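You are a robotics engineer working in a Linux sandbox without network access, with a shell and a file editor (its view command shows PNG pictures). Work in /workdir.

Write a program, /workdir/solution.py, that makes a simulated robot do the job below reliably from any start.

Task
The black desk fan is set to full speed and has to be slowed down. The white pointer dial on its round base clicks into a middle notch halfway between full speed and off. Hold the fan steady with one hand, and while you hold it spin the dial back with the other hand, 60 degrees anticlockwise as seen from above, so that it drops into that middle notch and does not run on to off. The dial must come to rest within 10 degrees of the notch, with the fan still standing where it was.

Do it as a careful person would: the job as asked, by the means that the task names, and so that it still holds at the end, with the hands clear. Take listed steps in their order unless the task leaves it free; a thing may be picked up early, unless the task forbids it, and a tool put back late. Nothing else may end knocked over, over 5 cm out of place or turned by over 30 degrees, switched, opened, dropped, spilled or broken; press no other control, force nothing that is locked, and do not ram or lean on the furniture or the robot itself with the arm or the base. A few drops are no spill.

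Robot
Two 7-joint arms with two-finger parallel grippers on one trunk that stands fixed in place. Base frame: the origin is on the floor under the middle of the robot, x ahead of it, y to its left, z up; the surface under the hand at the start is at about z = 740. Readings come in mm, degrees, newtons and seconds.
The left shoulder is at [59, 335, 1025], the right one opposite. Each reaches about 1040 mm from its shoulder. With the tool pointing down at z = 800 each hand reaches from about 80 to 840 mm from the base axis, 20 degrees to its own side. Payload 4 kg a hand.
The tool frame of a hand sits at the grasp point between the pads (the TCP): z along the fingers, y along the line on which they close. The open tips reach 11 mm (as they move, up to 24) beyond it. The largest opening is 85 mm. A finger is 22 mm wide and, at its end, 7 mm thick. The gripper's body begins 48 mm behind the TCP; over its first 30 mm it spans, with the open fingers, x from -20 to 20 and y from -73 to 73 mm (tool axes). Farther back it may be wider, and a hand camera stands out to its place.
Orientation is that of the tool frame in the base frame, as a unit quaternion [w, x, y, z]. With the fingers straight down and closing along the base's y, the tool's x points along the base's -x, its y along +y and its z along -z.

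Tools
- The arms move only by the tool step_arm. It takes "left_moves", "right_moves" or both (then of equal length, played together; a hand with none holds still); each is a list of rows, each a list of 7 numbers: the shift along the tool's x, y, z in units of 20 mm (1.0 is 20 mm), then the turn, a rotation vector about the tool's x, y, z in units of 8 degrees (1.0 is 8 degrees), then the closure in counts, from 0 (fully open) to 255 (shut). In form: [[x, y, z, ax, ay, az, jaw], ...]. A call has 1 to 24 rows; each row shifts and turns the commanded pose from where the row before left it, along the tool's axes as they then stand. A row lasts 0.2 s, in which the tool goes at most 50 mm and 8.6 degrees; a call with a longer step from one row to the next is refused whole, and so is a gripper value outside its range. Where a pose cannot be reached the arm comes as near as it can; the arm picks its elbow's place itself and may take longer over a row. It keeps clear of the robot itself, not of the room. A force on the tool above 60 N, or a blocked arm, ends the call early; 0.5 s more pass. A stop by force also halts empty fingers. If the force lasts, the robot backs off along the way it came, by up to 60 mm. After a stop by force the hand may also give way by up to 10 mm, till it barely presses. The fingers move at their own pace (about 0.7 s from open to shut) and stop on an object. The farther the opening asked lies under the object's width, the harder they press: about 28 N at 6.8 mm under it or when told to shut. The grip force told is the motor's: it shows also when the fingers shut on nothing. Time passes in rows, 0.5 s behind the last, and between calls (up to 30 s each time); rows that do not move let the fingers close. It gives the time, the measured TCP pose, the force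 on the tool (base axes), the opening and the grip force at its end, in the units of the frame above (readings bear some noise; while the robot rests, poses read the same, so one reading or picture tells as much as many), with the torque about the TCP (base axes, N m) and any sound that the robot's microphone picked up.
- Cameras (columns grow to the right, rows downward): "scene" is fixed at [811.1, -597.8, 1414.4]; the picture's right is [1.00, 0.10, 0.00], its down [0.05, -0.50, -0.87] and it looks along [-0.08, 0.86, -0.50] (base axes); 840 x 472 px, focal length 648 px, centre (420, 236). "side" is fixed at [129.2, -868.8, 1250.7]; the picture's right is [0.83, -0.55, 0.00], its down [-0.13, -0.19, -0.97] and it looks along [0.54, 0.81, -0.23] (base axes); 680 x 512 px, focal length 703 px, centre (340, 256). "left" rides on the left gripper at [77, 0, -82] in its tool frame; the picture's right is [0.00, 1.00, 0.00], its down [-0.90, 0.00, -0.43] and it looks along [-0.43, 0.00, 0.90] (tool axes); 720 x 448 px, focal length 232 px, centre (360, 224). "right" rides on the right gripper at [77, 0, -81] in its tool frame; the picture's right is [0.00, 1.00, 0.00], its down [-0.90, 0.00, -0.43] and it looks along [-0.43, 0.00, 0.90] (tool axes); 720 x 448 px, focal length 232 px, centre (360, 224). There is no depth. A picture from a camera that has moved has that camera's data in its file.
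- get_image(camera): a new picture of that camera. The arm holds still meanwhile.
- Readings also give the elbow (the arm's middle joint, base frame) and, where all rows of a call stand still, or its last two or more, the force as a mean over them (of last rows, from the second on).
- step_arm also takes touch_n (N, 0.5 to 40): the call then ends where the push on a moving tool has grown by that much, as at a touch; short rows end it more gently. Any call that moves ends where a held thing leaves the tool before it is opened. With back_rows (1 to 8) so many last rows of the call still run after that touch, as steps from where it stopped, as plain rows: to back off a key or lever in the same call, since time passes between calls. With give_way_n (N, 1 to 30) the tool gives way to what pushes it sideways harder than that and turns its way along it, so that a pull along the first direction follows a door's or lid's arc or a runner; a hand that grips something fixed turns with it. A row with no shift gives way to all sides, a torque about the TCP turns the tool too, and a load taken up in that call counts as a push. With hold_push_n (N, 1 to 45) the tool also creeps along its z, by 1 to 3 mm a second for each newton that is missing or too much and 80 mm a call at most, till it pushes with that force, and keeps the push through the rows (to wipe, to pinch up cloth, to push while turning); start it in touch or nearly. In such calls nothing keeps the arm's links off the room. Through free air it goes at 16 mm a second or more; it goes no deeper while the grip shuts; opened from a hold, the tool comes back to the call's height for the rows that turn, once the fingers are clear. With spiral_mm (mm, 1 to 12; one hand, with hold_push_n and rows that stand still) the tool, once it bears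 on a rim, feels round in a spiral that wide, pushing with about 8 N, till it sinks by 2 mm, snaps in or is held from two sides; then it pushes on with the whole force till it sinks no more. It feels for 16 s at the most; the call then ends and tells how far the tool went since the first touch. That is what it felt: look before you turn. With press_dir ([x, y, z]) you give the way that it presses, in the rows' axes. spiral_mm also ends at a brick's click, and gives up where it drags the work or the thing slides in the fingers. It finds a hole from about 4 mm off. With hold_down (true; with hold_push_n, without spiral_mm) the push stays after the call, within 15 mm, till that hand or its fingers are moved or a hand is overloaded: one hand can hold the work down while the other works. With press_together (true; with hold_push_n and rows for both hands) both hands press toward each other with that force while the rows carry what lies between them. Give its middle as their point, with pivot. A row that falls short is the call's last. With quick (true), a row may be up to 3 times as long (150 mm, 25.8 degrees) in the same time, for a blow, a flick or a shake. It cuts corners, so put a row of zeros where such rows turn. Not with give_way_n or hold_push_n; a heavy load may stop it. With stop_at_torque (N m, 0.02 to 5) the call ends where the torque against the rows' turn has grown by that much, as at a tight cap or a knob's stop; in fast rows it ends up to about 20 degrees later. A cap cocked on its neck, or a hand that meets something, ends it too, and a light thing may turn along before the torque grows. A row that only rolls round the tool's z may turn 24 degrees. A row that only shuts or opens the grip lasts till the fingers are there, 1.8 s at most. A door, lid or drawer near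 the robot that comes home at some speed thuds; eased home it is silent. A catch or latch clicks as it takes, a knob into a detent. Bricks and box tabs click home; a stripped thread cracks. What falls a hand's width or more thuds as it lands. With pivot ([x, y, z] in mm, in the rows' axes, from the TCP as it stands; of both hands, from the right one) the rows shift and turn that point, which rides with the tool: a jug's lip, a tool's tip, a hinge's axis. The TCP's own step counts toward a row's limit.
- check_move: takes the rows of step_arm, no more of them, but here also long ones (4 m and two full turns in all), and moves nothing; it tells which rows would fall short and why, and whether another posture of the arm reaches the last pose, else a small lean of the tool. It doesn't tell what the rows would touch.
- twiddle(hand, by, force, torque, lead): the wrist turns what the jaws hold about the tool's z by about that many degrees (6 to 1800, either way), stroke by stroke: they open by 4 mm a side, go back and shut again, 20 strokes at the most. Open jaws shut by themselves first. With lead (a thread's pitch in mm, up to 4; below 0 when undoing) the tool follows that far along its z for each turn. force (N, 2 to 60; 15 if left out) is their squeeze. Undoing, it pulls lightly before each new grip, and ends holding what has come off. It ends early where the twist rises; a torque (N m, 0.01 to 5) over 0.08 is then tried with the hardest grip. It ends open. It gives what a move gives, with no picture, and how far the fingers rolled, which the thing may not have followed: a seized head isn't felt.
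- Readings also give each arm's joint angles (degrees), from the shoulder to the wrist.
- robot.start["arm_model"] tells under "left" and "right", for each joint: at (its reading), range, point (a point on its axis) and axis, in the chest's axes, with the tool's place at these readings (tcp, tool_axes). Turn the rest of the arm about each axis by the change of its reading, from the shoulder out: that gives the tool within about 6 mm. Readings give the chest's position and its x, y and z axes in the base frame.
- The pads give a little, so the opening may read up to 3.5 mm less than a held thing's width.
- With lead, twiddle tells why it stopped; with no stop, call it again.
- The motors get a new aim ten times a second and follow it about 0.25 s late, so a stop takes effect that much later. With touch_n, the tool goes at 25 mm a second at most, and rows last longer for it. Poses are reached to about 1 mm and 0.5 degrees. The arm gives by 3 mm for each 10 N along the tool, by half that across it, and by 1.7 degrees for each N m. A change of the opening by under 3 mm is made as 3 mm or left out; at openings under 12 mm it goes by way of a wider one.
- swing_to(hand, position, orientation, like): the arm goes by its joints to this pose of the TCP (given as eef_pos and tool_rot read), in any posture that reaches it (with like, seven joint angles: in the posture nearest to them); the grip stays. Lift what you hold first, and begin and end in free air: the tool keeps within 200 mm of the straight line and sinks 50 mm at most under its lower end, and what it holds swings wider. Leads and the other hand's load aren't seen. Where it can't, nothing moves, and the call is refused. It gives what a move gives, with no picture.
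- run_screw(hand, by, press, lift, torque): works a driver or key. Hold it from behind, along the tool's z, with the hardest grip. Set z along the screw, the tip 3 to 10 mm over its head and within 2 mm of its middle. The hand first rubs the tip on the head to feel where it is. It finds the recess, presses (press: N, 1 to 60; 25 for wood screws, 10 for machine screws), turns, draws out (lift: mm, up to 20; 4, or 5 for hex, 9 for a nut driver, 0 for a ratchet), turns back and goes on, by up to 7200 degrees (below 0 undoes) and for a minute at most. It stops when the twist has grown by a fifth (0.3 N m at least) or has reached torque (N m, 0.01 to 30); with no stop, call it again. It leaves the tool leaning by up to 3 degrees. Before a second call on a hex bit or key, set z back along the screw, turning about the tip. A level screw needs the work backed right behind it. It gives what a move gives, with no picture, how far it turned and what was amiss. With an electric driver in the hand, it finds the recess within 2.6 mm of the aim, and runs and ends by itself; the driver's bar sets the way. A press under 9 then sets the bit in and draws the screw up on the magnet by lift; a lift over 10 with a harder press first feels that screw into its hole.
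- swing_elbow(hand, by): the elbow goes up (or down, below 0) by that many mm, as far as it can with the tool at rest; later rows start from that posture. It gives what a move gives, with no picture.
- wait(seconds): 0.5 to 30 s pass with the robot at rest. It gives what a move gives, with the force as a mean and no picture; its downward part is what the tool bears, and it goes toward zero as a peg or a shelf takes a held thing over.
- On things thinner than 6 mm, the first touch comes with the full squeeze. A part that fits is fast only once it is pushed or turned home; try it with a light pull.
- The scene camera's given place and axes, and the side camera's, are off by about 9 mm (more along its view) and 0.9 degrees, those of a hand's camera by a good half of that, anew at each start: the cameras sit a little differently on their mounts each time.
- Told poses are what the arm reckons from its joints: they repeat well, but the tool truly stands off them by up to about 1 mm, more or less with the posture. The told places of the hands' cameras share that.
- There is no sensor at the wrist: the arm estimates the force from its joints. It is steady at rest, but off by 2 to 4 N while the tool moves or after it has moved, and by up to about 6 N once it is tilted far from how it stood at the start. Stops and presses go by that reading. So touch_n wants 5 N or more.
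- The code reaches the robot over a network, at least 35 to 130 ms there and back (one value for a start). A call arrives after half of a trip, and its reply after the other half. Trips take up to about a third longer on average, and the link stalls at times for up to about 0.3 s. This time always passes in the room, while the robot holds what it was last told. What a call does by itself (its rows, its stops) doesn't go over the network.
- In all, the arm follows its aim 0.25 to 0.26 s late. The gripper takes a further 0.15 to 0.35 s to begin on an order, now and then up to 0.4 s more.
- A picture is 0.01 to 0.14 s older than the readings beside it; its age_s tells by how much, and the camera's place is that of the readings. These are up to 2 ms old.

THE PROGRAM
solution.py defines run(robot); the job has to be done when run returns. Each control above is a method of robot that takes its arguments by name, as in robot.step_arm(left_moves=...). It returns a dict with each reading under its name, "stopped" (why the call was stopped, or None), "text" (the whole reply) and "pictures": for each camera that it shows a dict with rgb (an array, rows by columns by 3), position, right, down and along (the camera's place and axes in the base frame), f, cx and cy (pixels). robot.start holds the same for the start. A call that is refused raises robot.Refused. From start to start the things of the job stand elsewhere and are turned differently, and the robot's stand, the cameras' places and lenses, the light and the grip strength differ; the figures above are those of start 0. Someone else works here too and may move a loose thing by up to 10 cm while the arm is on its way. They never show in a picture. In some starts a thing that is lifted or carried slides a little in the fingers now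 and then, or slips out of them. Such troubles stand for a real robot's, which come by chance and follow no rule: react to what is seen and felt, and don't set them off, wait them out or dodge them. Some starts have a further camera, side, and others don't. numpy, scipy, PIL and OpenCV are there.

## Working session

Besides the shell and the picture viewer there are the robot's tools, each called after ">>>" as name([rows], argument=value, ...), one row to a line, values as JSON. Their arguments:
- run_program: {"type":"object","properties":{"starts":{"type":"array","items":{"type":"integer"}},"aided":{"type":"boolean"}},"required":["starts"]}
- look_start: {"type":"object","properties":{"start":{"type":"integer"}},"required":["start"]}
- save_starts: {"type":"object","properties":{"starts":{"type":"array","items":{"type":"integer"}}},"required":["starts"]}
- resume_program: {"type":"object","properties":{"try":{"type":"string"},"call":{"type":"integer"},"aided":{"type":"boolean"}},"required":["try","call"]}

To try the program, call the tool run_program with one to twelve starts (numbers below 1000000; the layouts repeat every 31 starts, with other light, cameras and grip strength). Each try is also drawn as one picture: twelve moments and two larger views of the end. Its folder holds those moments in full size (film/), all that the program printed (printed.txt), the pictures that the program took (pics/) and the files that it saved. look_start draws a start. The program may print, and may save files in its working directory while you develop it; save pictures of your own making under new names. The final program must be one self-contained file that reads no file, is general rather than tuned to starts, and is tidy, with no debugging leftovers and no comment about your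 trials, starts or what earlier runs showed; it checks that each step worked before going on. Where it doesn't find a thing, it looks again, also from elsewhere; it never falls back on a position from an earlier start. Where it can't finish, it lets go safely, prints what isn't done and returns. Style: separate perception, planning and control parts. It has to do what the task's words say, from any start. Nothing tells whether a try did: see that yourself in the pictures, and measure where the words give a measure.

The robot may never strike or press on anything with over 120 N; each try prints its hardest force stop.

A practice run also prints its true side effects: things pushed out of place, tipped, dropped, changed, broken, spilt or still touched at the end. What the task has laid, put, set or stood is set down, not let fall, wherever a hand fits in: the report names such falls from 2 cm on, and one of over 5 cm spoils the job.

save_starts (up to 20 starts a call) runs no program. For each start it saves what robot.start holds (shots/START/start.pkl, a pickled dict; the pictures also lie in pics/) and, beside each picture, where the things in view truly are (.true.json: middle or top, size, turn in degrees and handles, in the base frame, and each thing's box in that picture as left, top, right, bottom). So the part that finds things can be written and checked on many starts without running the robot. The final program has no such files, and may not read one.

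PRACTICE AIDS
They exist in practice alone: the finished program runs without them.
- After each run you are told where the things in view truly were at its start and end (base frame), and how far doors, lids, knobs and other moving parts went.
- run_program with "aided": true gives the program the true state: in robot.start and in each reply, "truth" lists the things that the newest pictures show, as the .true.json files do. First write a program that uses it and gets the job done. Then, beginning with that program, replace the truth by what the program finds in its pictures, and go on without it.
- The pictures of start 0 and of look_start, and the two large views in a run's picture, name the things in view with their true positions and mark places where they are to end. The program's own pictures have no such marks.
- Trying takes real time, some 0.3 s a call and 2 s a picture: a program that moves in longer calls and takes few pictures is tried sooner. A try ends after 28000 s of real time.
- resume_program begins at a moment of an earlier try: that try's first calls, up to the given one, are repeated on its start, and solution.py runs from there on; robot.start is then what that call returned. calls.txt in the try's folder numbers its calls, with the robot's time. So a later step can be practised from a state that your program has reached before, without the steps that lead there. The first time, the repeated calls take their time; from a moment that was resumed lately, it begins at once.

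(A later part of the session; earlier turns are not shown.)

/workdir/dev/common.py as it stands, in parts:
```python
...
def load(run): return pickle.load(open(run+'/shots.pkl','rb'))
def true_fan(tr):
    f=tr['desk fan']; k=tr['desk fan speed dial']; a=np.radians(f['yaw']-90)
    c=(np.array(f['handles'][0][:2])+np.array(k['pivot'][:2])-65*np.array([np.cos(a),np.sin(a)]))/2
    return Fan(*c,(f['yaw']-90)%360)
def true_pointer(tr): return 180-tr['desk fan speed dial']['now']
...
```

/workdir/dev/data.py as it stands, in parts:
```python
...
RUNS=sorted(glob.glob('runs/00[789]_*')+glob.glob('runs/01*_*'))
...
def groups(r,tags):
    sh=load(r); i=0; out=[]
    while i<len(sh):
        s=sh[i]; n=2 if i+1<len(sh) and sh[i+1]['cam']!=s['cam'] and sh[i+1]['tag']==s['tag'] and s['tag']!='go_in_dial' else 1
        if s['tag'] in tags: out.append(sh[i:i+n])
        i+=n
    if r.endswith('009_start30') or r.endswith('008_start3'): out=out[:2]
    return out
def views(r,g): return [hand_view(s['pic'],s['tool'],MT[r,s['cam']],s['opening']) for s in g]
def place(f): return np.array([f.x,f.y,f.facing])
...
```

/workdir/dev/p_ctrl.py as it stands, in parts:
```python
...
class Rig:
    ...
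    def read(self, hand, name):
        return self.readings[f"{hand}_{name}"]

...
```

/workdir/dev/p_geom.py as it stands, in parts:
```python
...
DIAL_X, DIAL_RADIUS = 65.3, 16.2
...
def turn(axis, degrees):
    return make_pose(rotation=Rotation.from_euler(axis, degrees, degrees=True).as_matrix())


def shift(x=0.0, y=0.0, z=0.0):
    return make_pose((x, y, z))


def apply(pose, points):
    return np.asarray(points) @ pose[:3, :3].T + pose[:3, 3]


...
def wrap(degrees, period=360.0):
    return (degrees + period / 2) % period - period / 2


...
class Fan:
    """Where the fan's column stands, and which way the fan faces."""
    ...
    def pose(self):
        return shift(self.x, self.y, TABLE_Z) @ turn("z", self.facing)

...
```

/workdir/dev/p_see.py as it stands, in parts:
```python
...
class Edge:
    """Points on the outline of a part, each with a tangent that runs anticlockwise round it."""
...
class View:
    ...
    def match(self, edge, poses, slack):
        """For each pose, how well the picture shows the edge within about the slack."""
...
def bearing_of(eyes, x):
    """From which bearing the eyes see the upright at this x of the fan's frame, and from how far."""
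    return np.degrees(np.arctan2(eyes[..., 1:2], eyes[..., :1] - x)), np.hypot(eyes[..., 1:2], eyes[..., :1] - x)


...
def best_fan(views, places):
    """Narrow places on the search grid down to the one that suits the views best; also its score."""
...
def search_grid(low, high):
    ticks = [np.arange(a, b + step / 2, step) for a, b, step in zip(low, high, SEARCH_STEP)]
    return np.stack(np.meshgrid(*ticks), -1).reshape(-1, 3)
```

```bash
cd /workdir; cat dev/p_ctrl.py; cat dev/x_log.py; cat dev/x_stub.py
```

```text
# ---------------------------------------------------------------------------------------------
# Control
# ---------------------------------------------------------------------------------------------

ROWS_PER_CALL, OPENING_PER_COUNT, ARRIVAL_TOLERANCE = 24, 0.335, 9.0
ATTEMPTS, LINE_UP_MOVES, PATHS_CHECKED, STROKES = 5, 10, 12, 6
POSES_PER_MOVE, ELBOW_SAG = 6, 40.0
LOOKS_ON_THE_WAY_IN = (130.0, CLOSE_UP, 0.0)
REPLAN_SHIFT, MOVED_SHIFT = 14.0, 25.0  # changes in where the fan is seen, before and after going in
TOUCH = 7.0                             # newtons
COLUMN_WIDTHS, DIAL_WIDTHS = (27.0, 52.0), (26.0, 37.0)
NOTCH_TOLERANCE = 6.0


class Trouble(Exception):
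    """A step did not work."""


class Rig:
    """Moves the hands, and keeps their newest readings and the poses that they were last told."""

    def __init__(self, robot):
        self.robot = robot
        self.readings = dict(robot.start)
        self.aims = {hand: self.pose(hand) for hand in HANDS}
        self.openings = dict.fromkeys(HANDS, FULL_OPENING)

    def read(self, hand, name):
        return self.readings[f"{hand}_{name}"]

    def pose(self, hand):
        rotation = Rotation.from_quat(np.roll(self.read(hand, "tool_rot"), -1))
        return make_pose(self.read(hand, "eef_pos"), rotation.as_matrix())

    def picture(self, hand):
        return self.robot.get_image(camera=hand)["pictures"][hand]

    def ask(self, control, /, **arguments):
        try:
            return control(**arguments)
        except self.robot.Refused as refusal:
            raise Trouble(f"a move was refused ({refusal})") from refusal

    def command(self, hand, goal, control, /, **arguments):
        """Call a control that moves the hand to the goal, and return its reply's text."""
        reply = self.ask(control, **arguments)
        self.readings.update(reply)
        if reply["stopped"] or separation(self.pose(hand), goal) > ARRIVAL_TOLERANCE:
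            self.aims[hand] = self.pose(hand)
            raise Trouble(f"the {hand} hand did not get where it was sent ({reply['stopped'] or 'it fell short'})")
        self.aims[hand] = self.pose(hand) if "commanded pose is now the measured" in reply["text"] else goal
        return reply["text"]

    def rows(self, hand, poses):
        """The rows that lead from the hand's aim through the poses."""
        jaw = np.clip((FULL_OPENING - self.openings[hand]) / OPENING_PER_COUNT, 0, 255)
        return [np.r_[(np.linalg.inv(last) @ pose)[:3, 3] / 20, rotation_between(last, pose) / 8, jaw].tolist()
                for last, pose in zip([self.aims[hand], *poses], poses)]

    def can_follow(self, hand, path):
        picks = np.unique(np.linspace(0, len(path) - 1, ROWS_PER_CALL).round().astype(int))
        rows = self.rows(hand, [path[pick] for pick in picks])
        return "every row is in reach" in self.ask(self.robot.check_move, **{f"{hand}_moves": rows})["text"]

    def follow(self, hand, path, **guards):
        """Go through the poses, at least one row to each, and return what the robot told."""
        poses = [pose for leg in zip([self.aims[hand], *path], path) for pose in straight_path(*leg)]
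        batches = [poses[first:first + ROWS_PER_CALL] for first in range(0, len(poses), ROWS_PER_CALL)]
        return "\n".join(self.command(hand, batch[-1], self.robot.step_arm,
                                      **{f"{hand}_moves": self.rows(hand, batch)}, **guards) for batch in batches)

    def swing(self, hand, goal, posture):
        self.command(hand, goal, self.robot.swing_to, hand=hand, position=goal[:3, 3].tolist(),
                     orientation=np.roll(Rotation.from_matrix(goal[:3, :3]).as_quat(), 1).tolist(),
                     like=posture.tolist())

    def raise_elbow(self, hand, to):
        rise = to[2] - self.read(hand, "elbow")[2]
        if rise > ELBOW_SAG:
            self.command(hand, self.aims[hand], self.robot.swing_elbow, hand=hand, by=float(rise))

    def set_jaws(self, hand, opening):
        self.openings[hand] = opening
        return self.follow(hand, [self.aims[hand]])

    def holds(self, hand, widths):
        return widths[0] < self.read(hand, "opening") < widths[1] and self.read(hand, "finger_force") > 8


class Job:
    """The steps of the job, each checked before the next."""

    def __init__(self, robot):
        self.rig = Rig(robot)
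        self.planner = Planner(robot.start)
        self.mounts = {}  # where each camera sits on its hand
        self.inside = {}  # the grasp of each hand that has gone in
        self.fan = None
        self.pointer = FULL_SPEED

    def view(self, hand):
        return View(self.rig.picture(hand), self.rig.pose(hand), self.mounts[hand], self.rig.read(hand, "opening"))

    def move(self, hand, path, **guards):
        """Follow a path bit by bit with the elbow kept up, and return what the robot told."""
        told = ""
        for first in range(0, len(path), POSES_PER_MOVE):
            told += self.rig.follow(hand, path[first:first + POSES_PER_MOVE], **guards)
            elbow = self.planner.arms[hand].elbow_for(self.rig.aims[hand])
            if elbow is not None:
                self.rig.raise_elbow(hand, elbow)
        return told

    def move_at_fan(self, hand, poses, **guards):
        return self.move(hand, [self.fan.pose @ pose for pose in poses], **guards)

    def get_ready(self, hand):
        """Find where the camera sits on the hand, then take the hand to its first lookout."""
        skyline = skyline_pose(hand, self.rig.read(hand, "joint angles")[-1])
        for change in (shift(), shift(z=40), shift(y=-60 * SIDE[hand], z=70)):
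            self.rig.follow(hand, [change @ skyline])
            self.mounts[hand] = find_mount(self.rig.picture(hand))
            if self.mounts[hand] is not None:
                break
        else:
            raise Trouble(f"the {hand} camera does not show its own fingers")
        lookout = lookout_poses(hand)[0]
        self.rig.swing(hand, lookout, self.planner.arms[hand].posture_for(lookout))

    def travel(self, hand, goal):
        """Take a free hand to the goal, and tell whether there was a way."""
        other, = set(HANDS) - {hand}
        other_arm = self.planner.arms[other].body(self.planner.balls[FULL_OPENING], self.rig.pose(other),
                                                  self.rig.read(other, "elbow"))
        for path in self.planner.transits(hand, self.rig.aims[hand], goal, self.fan, other_arm)[:PATHS_CHECKED]:
            if self.rig.can_follow(hand, path):
                self.move(hand, path)
                return True
        return False

    def search(self):
        """Find the fan from where the hands are, or else from the lookouts."""
        for lookouts in [(), *zip(*map(lookout_poses, HANDS))]:
            for hand, lookout in zip(HANDS, lookouts):
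                if self.fan:
                    self.travel(hand, lookout)
                else:
                    self.rig.follow(hand, [lookout])
            found = find_fan([self.view(hand) for hand in HANDS], self.fan)
            if found:
                self.fan = found
                return
        raise Trouble("the fan was not found")

    def line_up(self):
        """Bring both hands to where their ways in begin, planning anew whenever the fan has moved."""
        plan = planned_for = None
        for _ in range(LINE_UP_MOVES):
            self.search()
            if plan is None or self.fan.distance_to(planned_for) > REPLAN_SHIFT:
                plan, planned_for = self.planner.plan(self.fan), self.fan
                if plan is None:
                    raise Trouble("the hands cannot reach the fan's column and its dial together")
                waiting = {hand: self.fan.pose @ grasp.way_in()[0] for hand, grasp in plan.grasps.items()}
            if not waiting:
                return plan
            arrived = next((hand for hand, goal in waiting.items() if self.travel(hand, goal)), None)
            if arrived:
                del waiting[arrived]
            else:
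                for hand in waiting:
                    self.planner.disfavour(plan.grasps[hand])
                    self.travel(hand, lookout_poses(hand)[0])
                plan = None
        raise Trouble("the hands could not be lined up with the fan")

    def look_closely(self, *hands):
        """Check that the fan is still where it was seen, and refine its place."""
        views = [self.view(hand) for hand in hands]
        found = track_fan(views, self.fan)
        if found is None or found.distance_to(self.fan) > MOVED_SHIFT:
            raise Trouble("the fan did not stay where it was seen")
        self.fan = found
        return views

    def go_in(self, hand, grasp, watchers):
        """Bring the open jaws round their part in stages, aiming anew after each."""
        self.rig.set_jaws(hand, grasp.opening)
        self.inside[hand] = grasp
        for far, near in zip((STAND_OFF, *LOOKS_ON_THE_WAY_IN), LOOKS_ON_THE_WAY_IN):
            try:
                self.move_at_fan(hand, grasp.way_in(far, near), touch_n=TOUCH)
            except Trouble:
                self.planner.disfavour(grasp)
                raise
            self.look_closely(*watchers)

    def grip(self, hand, pose, widths, part):
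        self.move_at_fan(hand, [pose])
        self.rig.set_jaws(hand, 0.0)
        if not self.rig.holds(hand, widths):
            raise Trouble(f"the {hand} hand did not get hold of the {part}")

    def turn_dial(self, plan):
        """Hold the column, and turn the dial stroke by stroke till it is seen in the middle notch."""
        hand, grasp, swept = plan.turner, plan.twist, plan.twist.entry
        for _ in range(STROKES):
            missing = MIDDLE_NOTCH - self.pointer
            if abs(missing) < NOTCH_TOLERANCE:
                return
            stroke = missing / np.ceil(abs(missing) / (grasp.sweep + 2))
            start = max(-stroke, 0.0)
            self.move_at_fan(hand, grasp.arc(swept, start))
            if not self.rig.holds(plan.holder, COLUMN_WIDTHS):
                self.look_closely(plan.holder, hand)
                self.grip(plan.holder, plan.hold.pose(0), COLUMN_WIDTHS, "column")
            self.look_closely(hand)
            self.grip(hand, grasp.pose(start), DIAL_WIDTHS, "dial")
            swept = start + stroke
            self.move_at_fan(hand, grasp.arc(start, swept))
            self.rig.set_jaws(hand, grasp.opening)
            self.pointer = read_pointer(self.look_closely(hand)[0], self.fan)
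        raise Trouble("the dial did not come to rest in the middle notch")

    def withdraw(self):
        """Let go with both hands, and back out along the ways in."""
        leaving, self.inside = list(self.inside.items())[::-1], {}
        for hand, grasp in leaving:
            self.rig.set_jaws(hand, grasp.opening)
        for hand, grasp in leaving:
            path = [self.fan.pose @ pose for pose in grasp.way_out()]
            self.move(hand, path[np.argmin([separation(pose, self.rig.aims[hand]) for pose in path]):])

    def do(self):
        for hand in HANDS:
            self.get_ready(hand)
        for attempts_left in reversed(range(ATTEMPTS)):
            try:
                plan = self.line_up()
                self.go_in(plan.holder, plan.hold, HANDS)
                self.go_in(plan.turner, plan.twist, [plan.turner])
                self.turn_dial(plan)
                return
            except Trouble as trouble:
                if not attempts_left:
                    raise
                print(f"Starting over: {trouble}.")
            finally:
                self.withdraw()


def run(robot):
    try:
        Job(robot).do()
    except Trouble as trouble:
        print(f"The fan has not been slowed down as asked: {trouble}.")
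    else:
        print("The dial is in the middle notch, and the hands are clear.")

# ---- development harness ----
import pickle,time as _time
DEV=dict(truth={},shots=[],job=None,tag='',low=9999)
_LOG=[]
def _log(*a): _LOG.append(' '.join(map(str,a)))
class Spy:
    def __init__(s,robot): s.robot=robot; s.start=robot.start; s.Refused=robot.Refused; s.note(robot.start)
    def note(s,r):
        for t in r.get('truth',[]): DEV['truth'][t['name']]=t
    def __getattr__(s,n):
        def call(**kw):
            r=getattr(s.robot,n)(**kw); s.note(r); return r
        return call
def _true():
    tr=DEV['truth']
    if 'desk fan' not in tr or 'desk fan speed dial' not in tr: return None,None
    f=tr['desk fan']; k=tr['desk fan speed dial']; a=np.radians(f['yaw']-90)
    c=(np.array(f['handles'][0][:2])+np.array(k['pivot'][:2])-65*np.array([np.cos(a),np.sin(a)]))/2
    return Fan(float(c[0]),float(c[1]),(f['yaw']-90)%360),180-k['now']
def _f(f): return f and '(%.1f %.1f %.1f)'%(f.x,f.y,f.facing)
_cmd=Rig.command
def _command(s,hand_,goal,control,/,**kw):
    try: return _cmd(s,hand_,goal,control,**kw)
    finally:
        r=s.readings; h=hand_; q=s.pose(h); t,p=_true()
        extra=[l for l in r['text'].split('\n') if not l.startswith(('left_','right_','chest','clock','left joints','right joints'))]
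        DEV["low"]=min(DEV["low"],r[h+"_elbow"][2])
        _log(f"{r['clock']:.1f} {DEV['tag']} {h} at",np.round(q[:3,3]).astype(int),'err',np.round(q[:3,3]-goal[:3,3],1),np.round(rotation_between(goal,q),1),'F',r[h+'_contact_force'],'op',r[h+'_opening'],r[h+'_finger_force'],'q',np.round(r[h+'_joint angles']).astype(int),'el',round(r[h+'_elbow'][2]),extra or '',_f(t) or '',p or '')
Rig.command=lambda s,hand_,/,*a,**kw:_command(s,hand_,*a,**kw)
_can=Rig.can_follow
def _canlog(s,h,p):
    r=_can(s,h,p); _log('   CHECK',h,len(p),r); return r
Rig.can_follow=_canlog
_pic=Rig.picture
def _picture(s,h):
    p=_pic(s,h)
    DEV['shots'].append(dict(tag=DEV['tag'],cam=h,pic=p,truth=dict(DEV['truth']),tool=s.pose(h),opening=s.read(h,'opening'),clock=s.readings['clock'],fan=DEV['job'].fan and (DEV['job'].fan.x,DEV['job'].fan.y,DEV['job'].fan.facing)))
    return p
Rig.picture=_picture
def _tagged(name):
    fn=getattr(Job,name)
    def w(s,*a,**k):
        old=DEV['tag']; DEV['tag']=name+('' if name!='go_in' else ('_dial' if a[1].sweep else '_col')); DEV['job']=s
        try: return fn(s,*a,**k)
        finally: DEV['tag']=old
    setattr(Job,name,w)
for _n in ('get_ready','travel','search','go_in','grip','turn_dial','withdraw'): _tagged(_n)
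_plan=Planner.plan
def _planlog(s,fan):
    p=_plan(s,fan)
    if p: h,w=p.hold,p.twist; _log('PLAN',_f(fan),p.holder,h.bearing,h.dip,h.point[2],h.roll,h.swerve,'|',w.bearing,w.sweep,w.dip,w.swerve)
    return p
Planner.plan=_planlog
def _logged(name):
    fn=globals()[name]
    def w(*a,**k):
        t0=_time.process_time(); r=fn(*a,**k); t,p=_true()
        _log('   SEE',name,_f(r) if isinstance(r,Fan) else r if name!='find_mount' or r is None else np.round(r[:3,3],1),'true',_f(t),p,DEV.pop('note',''),'%.1fs'%(_time.process_time()-t0))
        return r
    globals()[name]=w
for _n in ('find_mount','find_fan','track_fan','read_pointer'): _logged(_n)
_run=run
def run(robot):
    try: _run(Spy(robot))
    finally:
        pickle.dump(DEV['shots'],open('shots.pkl','wb')); open('log.txt','w').write('\n'.join(_LOG)+'\n'); print('lowest elbow',DEV['low'],'plans',sum(l.startswith('PLAN') for l in _LOG),'clicks',sum('click' in l for l in _LOG))

class View:
    def __init__(s,*a): pass
def find_mount(p): return np.eye(4)
def find_fan(v,near): return _true()[0]
def track_fan(v,near): return _true()[0]
def read_pointer(v,f): return _true()[1]
```

```bash
cd /workdir; cat dev/common.py dev/data.py dev/t_find.py dev/t_rep.py dev/t_plan.py dev/sheet.py dev/zoomdial.py dev/t_mount.py; ls runs
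```

```text
import pickle,json,glob,sys,time,os
from PIL import Image,ImageDraw
DEV_NOTE=[]
exec(open('dev/p_geom.py').read()+(open('dev/p_see.py').read() if os.path.exists('dev/p_see.py') else '')+open('dev/p_plan.py').read())
def load(run): return pickle.load(open(run+'/shots.pkl','rb'))
def true_fan(tr):
    f=tr['desk fan']; k=tr['desk fan speed dial']; a=np.radians(f['yaw']-90)
    c=(np.array(f['handles'][0][:2])+np.array(k['pivot'][:2])-65*np.array([np.cos(a),np.sin(a)]))/2
    return Fan(*c,(f['yaw']-90)%360)
def true_pointer(tr): return 180-tr['desk fan speed dial']['now']
def layout(s):
    t=json.load(open(f'shots/{s}/pics/000_scene.true.json'))['things']
    f=[x for x in t if x['name']=='desk fan'][0]
    return Fan(*f['handles'][0][:2], (f['yaw']-90)%360)
def cam_pose(p): return make_pose(p['position'],np.transpose([p['right'],p['down'],p['along']]))
def proj(p,P,cam=None):
    q=apply(np.linalg.inv(cam_pose(p) if cam is None else cam),P); return np.c_[p['cx']+p['f']*q[:,0]/q[:,2],p['cy']+p['f']*q[:,1]/q[:,2]]
exec(open('dev/common.py').read())
RUNS=sorted(glob.glob('runs/00[789]_*')+glob.glob('runs/01*_*'))
MT=pickle.load(open('dev/mounts.pkl','rb'))
def groups(r,tags):
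    sh=load(r); i=0; out=[]
    while i<len(sh):
        s=sh[i]; n=2 if i+1<len(sh) and sh[i+1]['cam']!=s['cam'] and sh[i+1]['tag']==s['tag'] and s['tag']!='go_in_dial' else 1
        if s['tag'] in tags: out.append(sh[i:i+n])
        i+=n
    if r.endswith('009_start30') or r.endswith('008_start3'): out=out[:2]
    return out
def views(r,g): return [hand_view(s['pic'],s['tool'],MT[r,s['cam']],s['opening']) for s in g]
def place(f): return np.array([f.x,f.y,f.facing])
def err(p,t): return np.r_[p[:2]-t[:2],wrap(p[2]-t[2])]
def draw(s,v,fans,scale=1):
    im=Image.fromarray(np.uint8(255*(s['pic']['rgb']/255.)**.7)).resize((int(720*scale),int(448*scale)),Image.BICUBIC); d=ImageDraw.Draw(im)
    for f,c in zip(fans,((0,255,0),(255,0,0))):
        for e in fan_edges(apply(np.linalg.inv(f.pose),v.camera[:3,3]),20):
            u,n,z=v.project(e,f.pose)
            for p in (u[z>10]+.5)*scale: d.ellipse([p[0]-1,p[1]-1,p[0]+1,p[1]+1],fill=c)
    return im
def parts(v,f,slack=.2): return np.round([v.match(e,f.pose,slack) for e in fan_edges(apply(np.linalg.inv(f.pose),v.camera[:3,3]),20)],2)
exec(open('dev/data.py').read())
part=int(sys.argv[1]); mode=sys.argv[2]; out=[]; rng=np.random.default_rng(part)
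for r in RUNS[part::2]:
    for gi,g in enumerate(groups(r,('search',) if mode!='track' else ('go_in_col','go_in_dial','turn_dial'))):
        t0=time.time(); vs=views(r,g); T=true_fan(g[0]['truth']); t=place(T)
        c=np.round(t+rng.uniform(-1,1,3)*[10,10,6])
        f,sc=best_fan(vs,search_grid((450,-170,0),(1020,340,348)) if mode=='global' else search_grid(c-2*SEARCH_STEP,c+2*SEARCH_STEP))
        ed=(f.pose@shift(65.3)-T.pose@shift(65.3))[:2,3]; tt=time.time()-t0
        a=rng.uniform(0,6.28); c=np.round(t+[75*np.cos(a),75*np.sin(a),rng.uniform(-30,30)]); f2,sc2=best_fan(vs,search_grid(c-SEARCH_STEP,c+SEARCH_STEP))
        out.append(dict(run=r[5:],gi=gi,tag=g[0]['tag'],n=len(g),e=err(place(f),t),ed=ed,sc=sc,t=tt,sc2=sc2,d2=f2.distance_to(T),dist=min(np.linalg.norm(s['tool'][:3,3]-T.pose[:3,3]) for s in g)))
pickle.dump(out,open(f'/tmp/find_{mode}{part}.pkl','wb'))
import pickle,sys,numpy as np
np.set_printoptions(suppress=True,precision=1,linewidth=200)
m=sys.argv[1]; O=pickle.load(open(f'/tmp/find_{m}0.pkl','rb'))+pickle.load(open(f'/tmp/find_{m}1.pkl','rb'))
key=lambda o:(o['tag'],o['gi'] if o['tag']=='search' else o['n'])
for k in sorted({key(o) for o in O}):
    S=[o for o in O if key(o)==k]; E=np.array([np.r_[o['e'],o['ed']] for o in S])
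    print(k,len(S),'rms',np.sqrt((E**2).mean(0)),'max',np.abs(E).max(0),'score',np.percentile([o['sc'] for o in S],[0,10,50]).round(2).tolist(),'false',np.percentile([o['sc2'] for o in S if o['d2']>40],[50,90,100]).round(2).tolist(),'t %.1f'%np.mean([o['t'] for o in S]))
for o in sorted(O,key=lambda o:-np.linalg.norm(o['e']))[:8]: print(o['run'],o['gi'],o['tag'],o['e'],o['ed'],round(o['sc'],2))
exec(open('dev/common.py').read())
d=pickle.load(open('shots/0/start.pkl','rb'))
t=time.time(); P=Planner(d); print(time.time()-t,len(P.holds),len(P.twists))
for h in HANDS:
    for p in lookout_poses(h): print(h,P.arms[h].span(p),apply(p,[0,0,-WRIST_BACK]).round(),P.arms[h].posture_for(p).round())
def show(s,f):
    t=time.time(); p=P.plan(f); t=time.time()-t
    if p is None: print(s,f,'none',t); return
    cl=lambda g:min(fan_clearance(placed(q,palm_balls(g.opening))) for q in g.near_poses())
    cc=lambda g:min(cord_clearance(placed(q,hand_balls(g.opening)),f) for q in g.near_poses()+g.way_in())
    rm=lambda h,g:724-max(P.arms[h].span(f.pose@q) for q in g.near_poses())
    at={h:lookout_poses(h)[0] for h in HANDS}; tr=[]
    for h,g in p.grasps.items():
        o=HANDS[1-HANDS.index(h)]; ob=P.arms[o].body(P.balls[FULL_OPENING],at[o]); goal=f.pose@g.way_in()[0]
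        t0=time.time(); paths=P.transits(h,at[h],goal,f,ob); at[h]=goal; path=paths and paths[0]
        tr.append(path and [round(min(fan_clearance(placed(np.linalg.inv(f.pose),P.arms[h].body(P.balls[FULL_OPENING],q))) for q in pp)) for pp in (path,path[-1:])]+[len(paths),len(path),round(max(q[2,3] for q in path)),round(time.time()-t0,1)])
    h,w=p.hold,p.twist
    print(s,round(f.x),round(f.y),round(f.facing),'hold',p.holder,h.bearing,h.dip,h.point[2],h.roll,'sw',h.swerve,'cl %.0f cord %.0f rm %.0f'%(cl(h),cc(h),rm(p.holder,h)),'| twist',w.bearing,w.sweep,w.dip,'en',w.entry,'sw',w.swerve,'cl %.0f cord %.0f rm %.0f'%(cl(w),cc(w),rm(p.turner,w)),'gap %.0f t %.1f'%(P.gap(p,f),t),tr)
if __name__=='__main__' and len(sys.argv)==1:
    for s in sorted(range(31),key=lambda s:layout(s).facing): show(s,layout(s))
else:
    for x,y in ((600,30),(750,130),(780,0),(880,60)):
        for a in (30,45,60,120,180,240,300,315,330): show('',Fan(x,y,a))
import pickle,sys,numpy as np
from PIL import Image,ImageDraw
sh=pickle.load(open(sys.argv[1]+'/shots.pkl','rb'))
sel=[s for s in sh if s['cam'] in('left','right')]
if len(sys.argv)>2: sel=[sel[int(i)] for i in sys.argv[2].split(',')]
sel=sel[:12]
S=Image.new('RGB',(720*3,448*((len(sel)+2)//3)))
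for i,s in enumerate(sel):
    im=Image.fromarray(s['pic']['rgb']); ImageDraw.Draw(im).text((5,5),s['tag']+' '+s['cam'],fill=(255,0,0)); S.paste(im,(720*(i%3),448*(i//3)))
S.save('view/a.png')
exec(open('dev/common.py').read())
runs=sorted(glob.glob('runs/010_*'))
S=Image.new('RGB',(400*5,400*4))
for i,r in enumerate(runs):
    sh=[s for s in load(r) if s['tag']=='turn_dial']
    for j,s in enumerate((sh[2],sh[-1])):
        f=true_fan(s['truth']); u=proj(s['pic'],apply(f.pose,[[65,0,45]]))[0].astype(int)
        im=Image.fromarray(s['pic']['rgb']).crop((u[0]-80,u[1]-80,u[0]+80,u[1]+80)).resize((400,400),Image.BICUBIC)
        ImageDraw.Draw(im).text((5,5),r[9:]+' %.0f'%true_pointer(s['truth']),fill=(255,0,0))
        S.paste(im,(400*(i%5),400*(2*(i//5)+j)))
S.save('view/b.png')
exec(open('dev/cal_fing.py').read())
G,VT=pickle.load(open('dev/fan0.pkl','rb')); E=[]; MT={}
t=time.time()
for i,(r,s) in enumerate(SK):
    M=find_mount(s['pic'],s['tool']); MT[r,s['cam']]=M
    if M is None: print('none',r,s['cam']); continue
    if i<len(VT): T=mountof(VT[i]); E.append(np.r_[M[:3,3]-T[:3,3],rotation_between(T,M)])
E=np.array(E); print(E.mean(0).round(2),E.std(0).round(2),np.abs(E).max(0).round(2),np.sort(DEV_NOTE).round(2)[:12],(time.time()-t)/len(SK))
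pickle.dump(MT,open('dev/mounts.pkl','wb'))
003_start1
004_start1
005_start0
006_start1
006_start10
006_start14
006_start17
006_start27
006_start29
006_start3
006_start8
007_start11
007_start20
007_start29
007_start8
008_start0
008_start10
008_start13
008_start16
008_start27
008_start29
008_start3
008_start4
008_start7
008_start9
009_start12
009_start19
009_start2
009_start22
009_start26
009_start3
009_start30
009_start6
010_start15
010_start18
010_start21
010_start22
010_start24
010_start28
010_start3
010_start30
010_start5
010_start6
```

```bash
cd /workdir; export OMP_NUM_THREADS=1; python dev/zoomdial.py; (python dev/t_find.py 0 global > /tmp/g0.txt 2>&1 &) ; (python dev/t_find.py 1 global > /tmp/g1.txt 2>&1 &); sleep 1; echo ok
```

```text
ok
```

View /workdir/view/b.png

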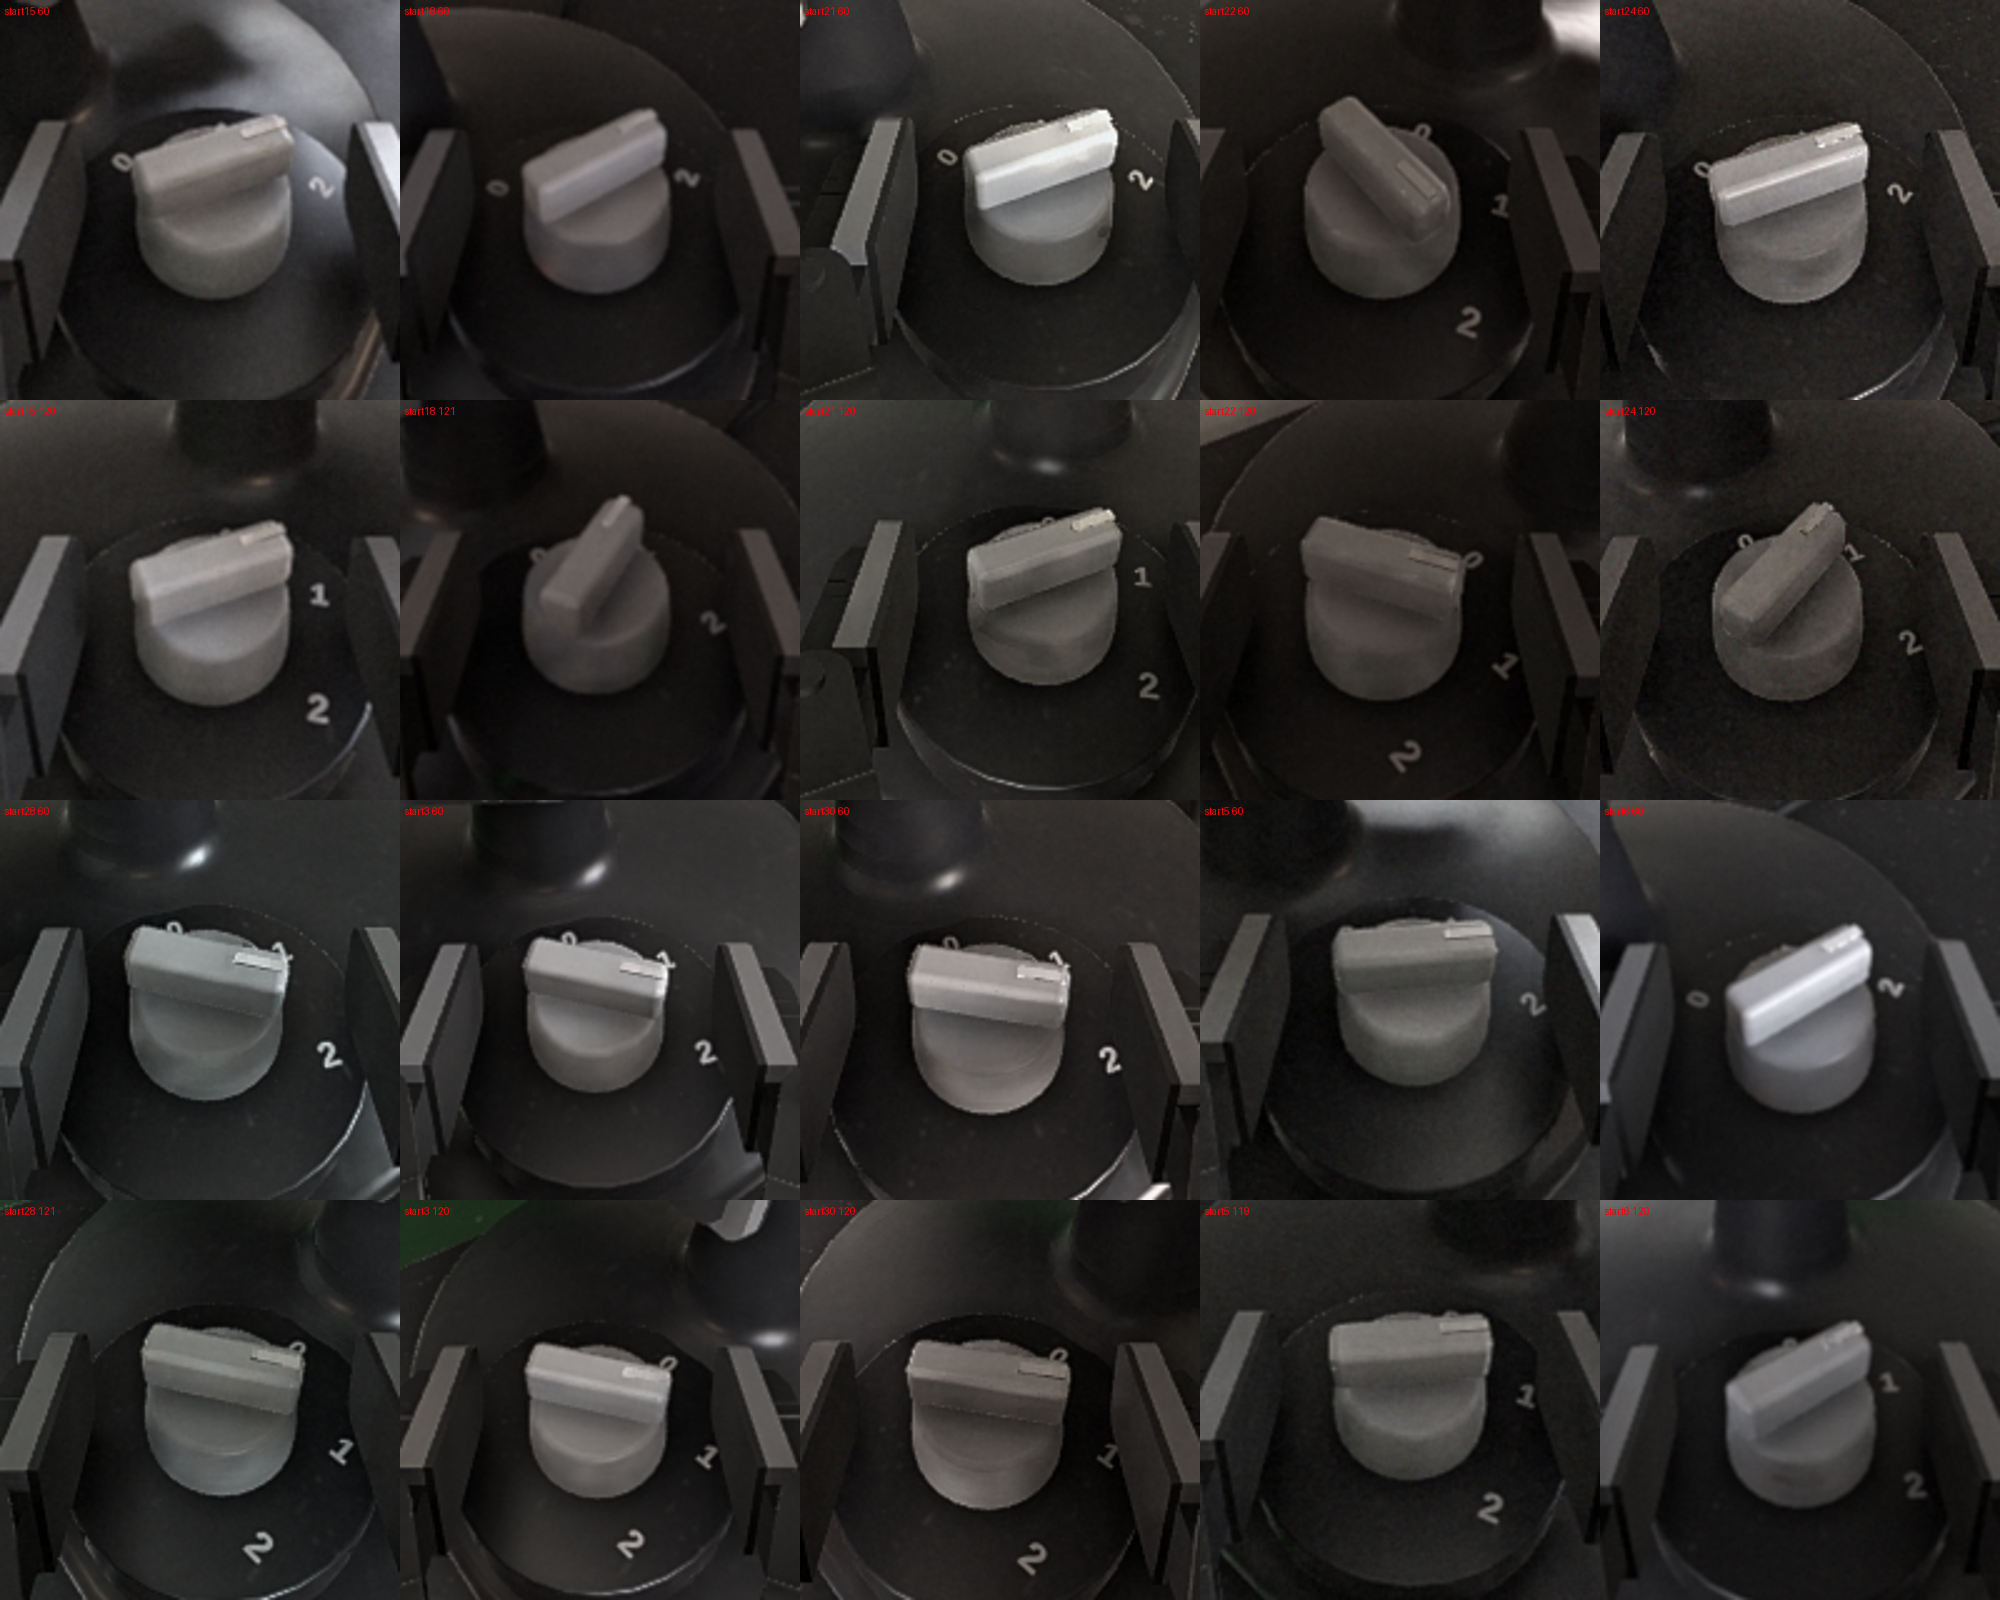

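```bash
cd /workdir; export OMP_NUM_THREADS=1; cat > dev/t_ptr.py <<'EOF'
exec(open('dev/data.py').read())
if not os.path.exists('/tmp/ptr.pkl'):
    D=[]
    for r in RUNS:
        for g in groups(r,('turn_dial',)):
            if len(g)!=1: continue
            s=g[0]; v=views(r,g)[0]; T=true_fan(s['truth']); c=place(T)
            f,sc=best_fan([v],search_grid(c-SEARCH_STEP,c+SEARCH_STEP))
            v.fields
            D.append((r,s,v,T,f,true_pointer(s['truth'])))
    pickle.dump([(r,s,place(T),place(f),p) for r,s,v,T,f,p in D],open('/tmp/ptr.pkl','wb'))
D=[(r,s,views(r,[s])[0],Fan(*T),Fan(*f),p) for r,s,T,f,p in pickle.load(open('/tmp/ptr.pkl','rb'))]
print(len(D))
def lines(L,n=12,**k):
    L=np.array(L,float); return Edge(np.linspace(L[:,0],L[:,1],n+2)[1:-1].reshape(-1,3),np.tile(L[:,1]-L[:,0],(n,1)),**k)
if __name__=='__main__' and len(sys.argv)==1:
    # mean response of a line along the ridge, at offset w on the near (+) side and height z
    W=np.arange(-7,7.1,.5); Z=np.arange(48,62.1,.5); A=np.zeros((len(Z),len(W))); B=A.copy()
    for r,s,v,T,f,p in D:
        P=f.pose@shift(DIAL_X)@turn('z',p+T.facing-f.facing); eye=apply(np.linalg.inv(P),v.camera[:3,3])
        if eye[1]<0: P=P@turn('z',180)
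        poses=np.array([[P@shift(0,w,z) for w in W] for z in Z])
        A+=v.match(lines([[(12,0,0),(-12,0,0)]],contrast=EITHER),poses,.1); B+=v.match(lines([[(-12,0,0),(12,0,0)]],contrast=BRIGHT),poses,.1)
    np.set_printoptions(linewidth=250)
    print('    ',(W*10).astype(int))
    for z,a in zip(Z[::-1],A[::-1]): print(z,' '.join('%3d'%x for x in a/len(D)*100))
    for z,a in zip(Z[::-1],B[::-1]): print(z,' '.join('%3d'%x for x in a/len(D)*100))
EOF
python dev/t_ptr.py
```

```text
52
     [-70 -65 -60 -55 -50 -45 -40 -35 -30 -25 -20 -15 -10  -5   0   5  10  15  20  25  30  35  40  45  50  55  60  65  70]
62.0   8  11  16  22  26  33  45  60  63  51  31  13   6   5   9  13  12   9   9  17  28  33  35  46  62  64  47  26  14
61.5  11  15  21  25  30  42  56  64  56  36  17   6   4   8  11  12  10   9  13  24  31  33  40  57  67  57  33  17  12
61.0  15  20  24  28  37  52  63  59  43  22   9   4   6  11  12  10   9  11  21  29  33  37  51  67  65  43  21  13  13
60.5  20  24  27  33  46  60  62  49  28  12   5   5   9  12  11   9  10  17  27  31  34  45  62  69  53  28  14  12  16
60.0  24  28  31  41  55  63  55  35  15   6   4   8  12  11   9   9  15  24  30  33  40  56  69  62  37  17  12  14  17
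59.5  28  31  37  50  61  59  41  21   8   4   6  10  12  10   9  12  21  28  31  37  51  66  67  47  24  13  13  15  19
59.0  30  35  44  57  60  47  27  11   5   6   8  11  10   9  11  18  25  30  34  45  62  69  56  31  16  12  14  17  21
58.5  34  42  52  59  52  33  16   6   5   7  10  10  10  10  15  23  28  32  40  57  69  63  40  20  13  13  16  19  23
58.0  39  49  56  53  39  21   9   6   7   9   9   9  10  14  21  26  29  37  51  66  68  49  26  14  13  15  17  21  27
57.5  45  53  54  43  27  13   7   7   9   9   9   9  12  19  24  27  33  46  62  69  57  33  17  13  15  15  18  24  34
57.0  50  53  46  31  17   9   7   8   9   8   8  10  17  23  26  28  40  57  68  63  43  22  14  14  15  16  21  30  39
56.5  51  48  35  20  11   8   9   9   8   8   9  15  22  25  26  35  52  66  66  50  29  16  14  15  16  18  26  37  43
56.0  49  39  24  13   9   9   9   8   8   8  12  20  24  25  30  44  62  68  56  36  20  14  14  16  16  21  33  44  41
55.5  41  28  16  10   9  10   9   7   8  11  17  24  25  28  38  56  68  62  43  25  16  14  15  15  17  27  41  46  34
55.0  32  21  12   9  10  11   8   8   9  15  22  26  26  32  49  65  65  50  31  19  15  16  15  15  21  36  47  42  25
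54.5  24  15  10  10  10   9   7   9  14  20  25  25  29  42  59  66  56  37  24  17  16  16  15  17  29  46  48  33  18
54.0  17  12  10  11  10   7   7  12  17  23  25  27  37  53  65  60  43  27  20  17  16  15  14  22  40  52  42  23  15
53.5  14  11  10  10   8   7  10  16  22  25  26  32  47  62  62  47  32  22  18  17  16  14  16  30  50  51  31  17  16
53.0  12  11  10   9   7   9  13  20  24  26  28  40  57  63  53  35  24  20  18  17  15  14  22  43  54  42  22  15  19
52.5  12  10   9   8   8  12  18  23  26  27  35  51  62  58  41  27  21  20  18  16  14  17  33  52  51  30  17  17  24
52.0  11  10   8   8  11  16  22  25  26  31  45  58  61  47  30  22  21  19  17  15  14  24  44  55  40  21  16  21  29
51.5  11   8   7  10  15  20  24  26  29  38  53  61  52  35  24  21  21  19  16  14  18  36  53  50  29  17  18  25  33
51.0  10   7   8  12  19  23  26  28  34  47  58  55  41  26  21  22  20  18  15  15  27  47  53  38  20  17  23  30  37
50.5   8   7  10  16  23  25  28  31  42  54  56  47  30  22  21  21  19  16  14  21  38  53  47  26  17  20  27  35  39
50.0   8   8  13  20  26  28  29  38  49  56  49  35  24  20  22  21  17  15  17  29  48  51  34  19  18  24  32  38  39
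49.5   8  11  17  24  27  29  35  45  53  51  39  26  21  21  22  19  16  15  24  41  51  43  25  17  21  29  37  39  38
49.0  10  15  21  26  29  33  40  51  51  44  30  21  21  22  21  17  15  20  34  48  48  32  19  18  26  34  39  39  35
48.5  12  19  25  28  32  37  47  52  47  34  23  20  22  22  19  15  17  27  43  49  39  24  18  21  31  38  40  37  33
48.0  17  23  28  31  36  44  50  49  38  26  20  21  23  21  16  15  22  37  47  44  30  20  19  26  35  40  40  35  31
62.0   2   6  13  19  25  34  44  54  55  45  31  17   6  -1  -9 -12  -8  -1   7  15  16   6 -12 -36 -53 -57 -47 -34 -25
61.5   6  11  18  24  31  41  52  56  49  35  20   9   0  -6 -11 -10  -3   4  12  17  11  -4 -27 -49 -58 -53 -38 -27 -24
61.0  10  17  22  29  38  49  56  52  40  24  11   2  -4 -10 -10  -5   1  10  17  15   2 -18 -41 -57 -57 -45 -30 -25 -25
60.5  16  21  27  34  45  54  55  45  29  15   4  -2  -8 -10  -7  -1   7  15  17   8 -10 -34 -53 -60 -51 -35 -25 -25 -28
60.0  21  27  32  41  51  56  49  34  18   7   0  -7  -9  -8  -2   4  13  17  12  -3 -25 -46 -59 -56 -41 -28 -24 -26 -29
59.5  26  31  37  47  55  52  39  22  10   1  -5  -9  -8  -4   2  11  16  15   2 -17 -40 -56 -59 -47 -32 -25 -25 -28 -30
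59.0  30  35  42  52  54  44  27  14   4  -3  -7  -9  -5   0   8  15  17   7 -10 -32 -51 -59 -52 -37 -27 -25 -27 -29 -30
58.5  33  40  48  53  47  33  18   6   0  -6  -9  -6  -1   6  14  17  11  -3 -24 -45 -57 -56 -43 -30 -25 -26 -28 -29 -31
58.0  37  44  50  49  38  22   9   0  -4  -8  -7  -3   3  12  17  14   2 -17 -39 -54 -58 -48 -34 -26 -26 -28 -29 -30 -31
57.5  41  48  49  41  27  13   3  -2  -7  -7  -5   1   9  16  16   7 -10 -31 -49 -58 -53 -39 -28 -26 -28 -28 -29 -31 -32
57.0  44  48  43  31  17   7   0  -6  -7  -5  -1   7  15  17  11  -3 -24 -44 -56 -56 -44 -31 -25 -27 -29 -28 -30 -33 -33
56.5  46  44  34  21  10   1  -4  -6  -6  -2   4  12  17  14   2 -16 -37 -53 -56 -49 -35 -27 -26 -29 -29 -29 -32 -34 -31
56.0  45  38  25  13   4  -2  -5  -6  -3   1   8  16  16   7  -9 -30 -48 -56 -52 -40 -29 -26 -27 -29 -28 -29 -34 -35 -25
55.5  39  28  16   6   0  -4  -6  -4   0   6  14  17  10  -3 -22 -42 -54 -54 -45 -33 -27 -27 -28 -28 -28 -32 -36 -33 -17
55.0  31  20   9   1  -3  -5  -4   0   4  11  16  13   2 -15 -35 -50 -54 -48 -37 -29 -27 -28 -28 -27 -30 -35 -36 -26  -4
54.5  23  12   3  -2  -4  -4  -1   3   8  14  14   6  -8 -27 -45 -53 -50 -41 -32 -28 -28 -29 -27 -27 -33 -38 -33 -15   7
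54.0  16   5  -1  -3  -4  -1   1   6  12  14   9  -3 -21 -39 -51 -51 -44 -34 -29 -28 -29 -28 -26 -29 -37 -39 -26  -2  18
53.5   9   1  -3  -4  -1   1   4  10  14  11   0 -15 -32 -47 -51 -45 -37 -31 -29 -29 -29 -27 -26 -32 -40 -35 -14  10  26
53.0   3  -2  -4  -2   0   4   8  13  12   3 -10 -26 -42 -50 -47 -39 -32 -30 -30 -30 -28 -26 -28 -37 -40 -26   0  21  32
52.5  -1  -3  -3   0   3   7  11  12   7  -5 -21 -37 -47 -49 -41 -33 -31 -31 -31 -29 -26 -26 -32 -40 -35 -12  12  28  36
52.0  -3  -3   0   3   6   9  11   8   0 -16 -32 -44 -48 -43 -35 -31 -31 -32 -31 -28 -26 -29 -37 -39 -24   2  22  33  40
51.5  -3  -1   1   5   8  10  10   2 -10 -26 -40 -47 -44 -36 -31 -31 -32 -32 -29 -26 -26 -33 -40 -33 -10  14  29  37  43
51.0  -1   0   4   7  10  10   5  -6 -21 -36 -45 -45 -39 -32 -30 -32 -32 -31 -28 -26 -30 -37 -38 -21   4  23  34  40  45
50.5   0   3   6   9  10   6  -2 -15 -31 -42 -46 -41 -33 -29 -31 -33 -32 -29 -27 -27 -34 -39 -30  -6  16  29  37  43  46
50.0   2   5   8   9   7   0 -10 -26 -38 -45 -42 -35 -29 -29 -32 -33 -30 -27 -27 -31 -37 -35 -17   7  24  34  41  45  46
49.5   4   7   8   7   3  -6 -21 -35 -43 -43 -37 -30 -28 -31 -33 -32 -29 -27 -29 -35 -37 -26  -3  18  30  37  43  46  45
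49.0   6   7   7   5  -3 -16 -30 -41 -43 -39 -32 -28 -30 -32 -32 -30 -27 -28 -32 -37 -32 -14   9  25  34  41  45  46  44
48.5   7   7   5  -1 -11 -25 -38 -43 -40 -34 -29 -28 -31 -33 -31 -28 -27 -30 -35 -35 -23   0  19  31  38  43  46  45  42
48.0   7   5   0  -7 -20 -34 -41 -42 -36 -30 -27 -29 -33 -32 -29 -27 -29 -33 -36 -29 -10  10  26  35  41  45  45  43  41
```

```bash
cd /workdir; export OMP_NUM_THREADS=1; cat > dev/t_ptr2.py <<'EOF'
import sys; sys.argv.append('x')
exec(open('dev/t_ptr.py').read())
np.set_printoptions(linewidth=200,suppress=True,precision=2)
def rp(v,f,edges,slack):
    eye=apply(np.linalg.inv(f.pose),v.camera[:3,3])
    angles=bearing_of(eye,DIAL_X)[0]+np.arange(-180.,0)
    P=np.array([f.pose@shift(DIAL_X)@turn('z',a) for a in angles])
    N=np.array([shift(x,y) for x in np.arange(-1.5,1.6,.5) for y in np.arange(-1.5,1.6,.5)])
    sc=sum(e.weight*v.match(e,N[:,None]@P,slack) for e in edges).max(0)/sum(e.weight for e in edges)
    b=np.argmax(sc); other=sc[np.abs(wrap(angles-angles[b],180))>25].max()
    return 120+wrap(angles[b]-120,180),sc[b],other
for name,edges in dict(
  a=[lines([[(14,-4.3,59.3),(-14,-4.3,59.3)],[(14,3.5,59),(-14,3.5,59)],[(14,3.6,50.2),(-14,3.6,50.2)]],16,contrast=EITHER)],
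  b=[lines([[(14,-4,59.6),(-14,-4,59.6)],[(14,4,59.6),(-14,4,59.6)],[(14,4,51),(-14,4,51)]],16,contrast=EITHER)],
  c=[lines([[(14,-4,59.6),(-14,-4,59.6)],[(14,4,59.6),(-14,4,59.6)],[(14,4,51),(-14,4,51)]],16,contrast=EITHER),lines([[(-14,-4,59.6),(14,-4,59.6)]],16,contrast=BRIGHT,weight=.33)],
  d=[lines([[(14,-4,59),(-14,-4,59)],[(14,4,59),(-14,4,59)],[(14,4,50),(-14,4,50)]],16,contrast=EITHER)],
  ).items():
  for slack in (.1,.3,.5):
    R=np.array([(*rp(v,f,edges,slack),p,T.facing-f.facing) for r,s,v,T,f,p in D])
    e=R[:,0]-R[:,3]
    print(name,slack,'err mean %.2f sd %.2f max %.1f'%(e.mean(),e.std(),abs(e).max()),'w/o facing sd %.2f'%(e-wrap(R[:,4])).std(),'score',np.percentile(R[:,1],[0,10,50]),'other',np.percentile(R[:,2],[50,90,100]),'min margin %.2f'%(R[:,1]-R[:,2]).min())
print(np.sort(R[:,3]).round())
EOF
python dev/t_ptr2.py; cat /tmp/g0.txt /tmp/g1.txt; ls -la /tmp/find_*
```

```text
52
a 0.1 err mean -0.29 sd 1.24 max 4.7 w/o facing sd 1.25 score [0.42 0.46 0.63] other [0.22 0.25 0.28] min margin 0.19
a 0.3 err mean -0.29 sd 1.24 max 4.7 w/o facing sd 1.25 score [0.42 0.46 0.63] other [0.22 0.25 0.28] min margin 0.19
a 0.5 err mean -0.14 sd 1.09 max 3.7 w/o facing sd 1.03 score [0.47 0.52 0.63] other [0.26 0.32 0.34] min margin 0.19
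b 0.1 err mean -0.19 sd 1.29 max 3.7 w/o facing sd 1.29 score [0.42 0.45 0.63] other [0.22 0.25 0.27] min margin 0.19
b 0.3 err mean -0.19 sd 1.29 max 3.7 w/o facing sd 1.29 score [0.42 0.45 0.63] other [0.22 0.25 0.27] min margin 0.19
b 0.5 err mean -0.14 sd 1.03 max 2.7 w/o facing sd 0.97 score [0.49 0.52 0.63] other [0.25 0.32 0.33] min margin 0.20
c 0.1 err mean -0.14 sd 1.22 max 3.7 w/o facing sd 1.22 score [0.42 0.49 0.61] other [0.21 0.25 0.28] min margin 0.22
c 0.3 err mean -0.14 sd 1.22 max 3.7 w/o facing sd 1.22 score [0.42 0.49 0.61] other [0.21 0.25 0.28] min margin 0.22
c 0.5 err mean -0.25 sd 0.96 max 2.7 w/o facing sd 0.91 score [0.47 0.54 0.62] other [0.24 0.3  0.34] min margin 0.22
d 0.1 err mean -0.16 sd 1.17 max 3.7 w/o facing sd 1.17 score [0.42 0.46 0.63] other [0.21 0.25 0.28] min margin 0.20
d 0.3 err mean -0.16 sd 1.17 max 3.7 w/o facing sd 1.17 score [0.42 0.46 0.63] other [0.21 0.25 0.28] min margin 0.20
d 0.5 err mean -0.06 sd 1.11 max 2.7 w/o facing sd 1.11 score [0.48 0.52 0.63] other [0.25 0.31 0.33] min margin 0.21
[ 60.  60.  60.  60.  60.  60.  60.  60.  60.  60.  90.  90.  90.  91.  91.  91.  91.  91.  91.  91.  92.  92. 119. 120. 120. 120. 120. 120. 120. 120. 120. 120. 120. 120. 120. 120. 120. 120. 120.
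 120. 120. 120. 120. 120. 120. 120. 120. 120. 121. 121. 121. 121.]
-rw-r--r-- 1 agent agent 10961 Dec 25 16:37 /tmp/find_global0.pkl
-rw-r--r-- 1 agent agent 10961 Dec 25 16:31 /tmp/find_local0.pkl
-rw-r--r-- 1 agent agent 11428 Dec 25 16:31 /tmp/find_local1.pkl
-rw-r--r-- 1 agent agent 26860 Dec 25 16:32 /tmp/find_track0.pkl
-rw-r--r-- 1 agent agent 30643 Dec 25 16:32 /tmp/find_track1.pkl
```

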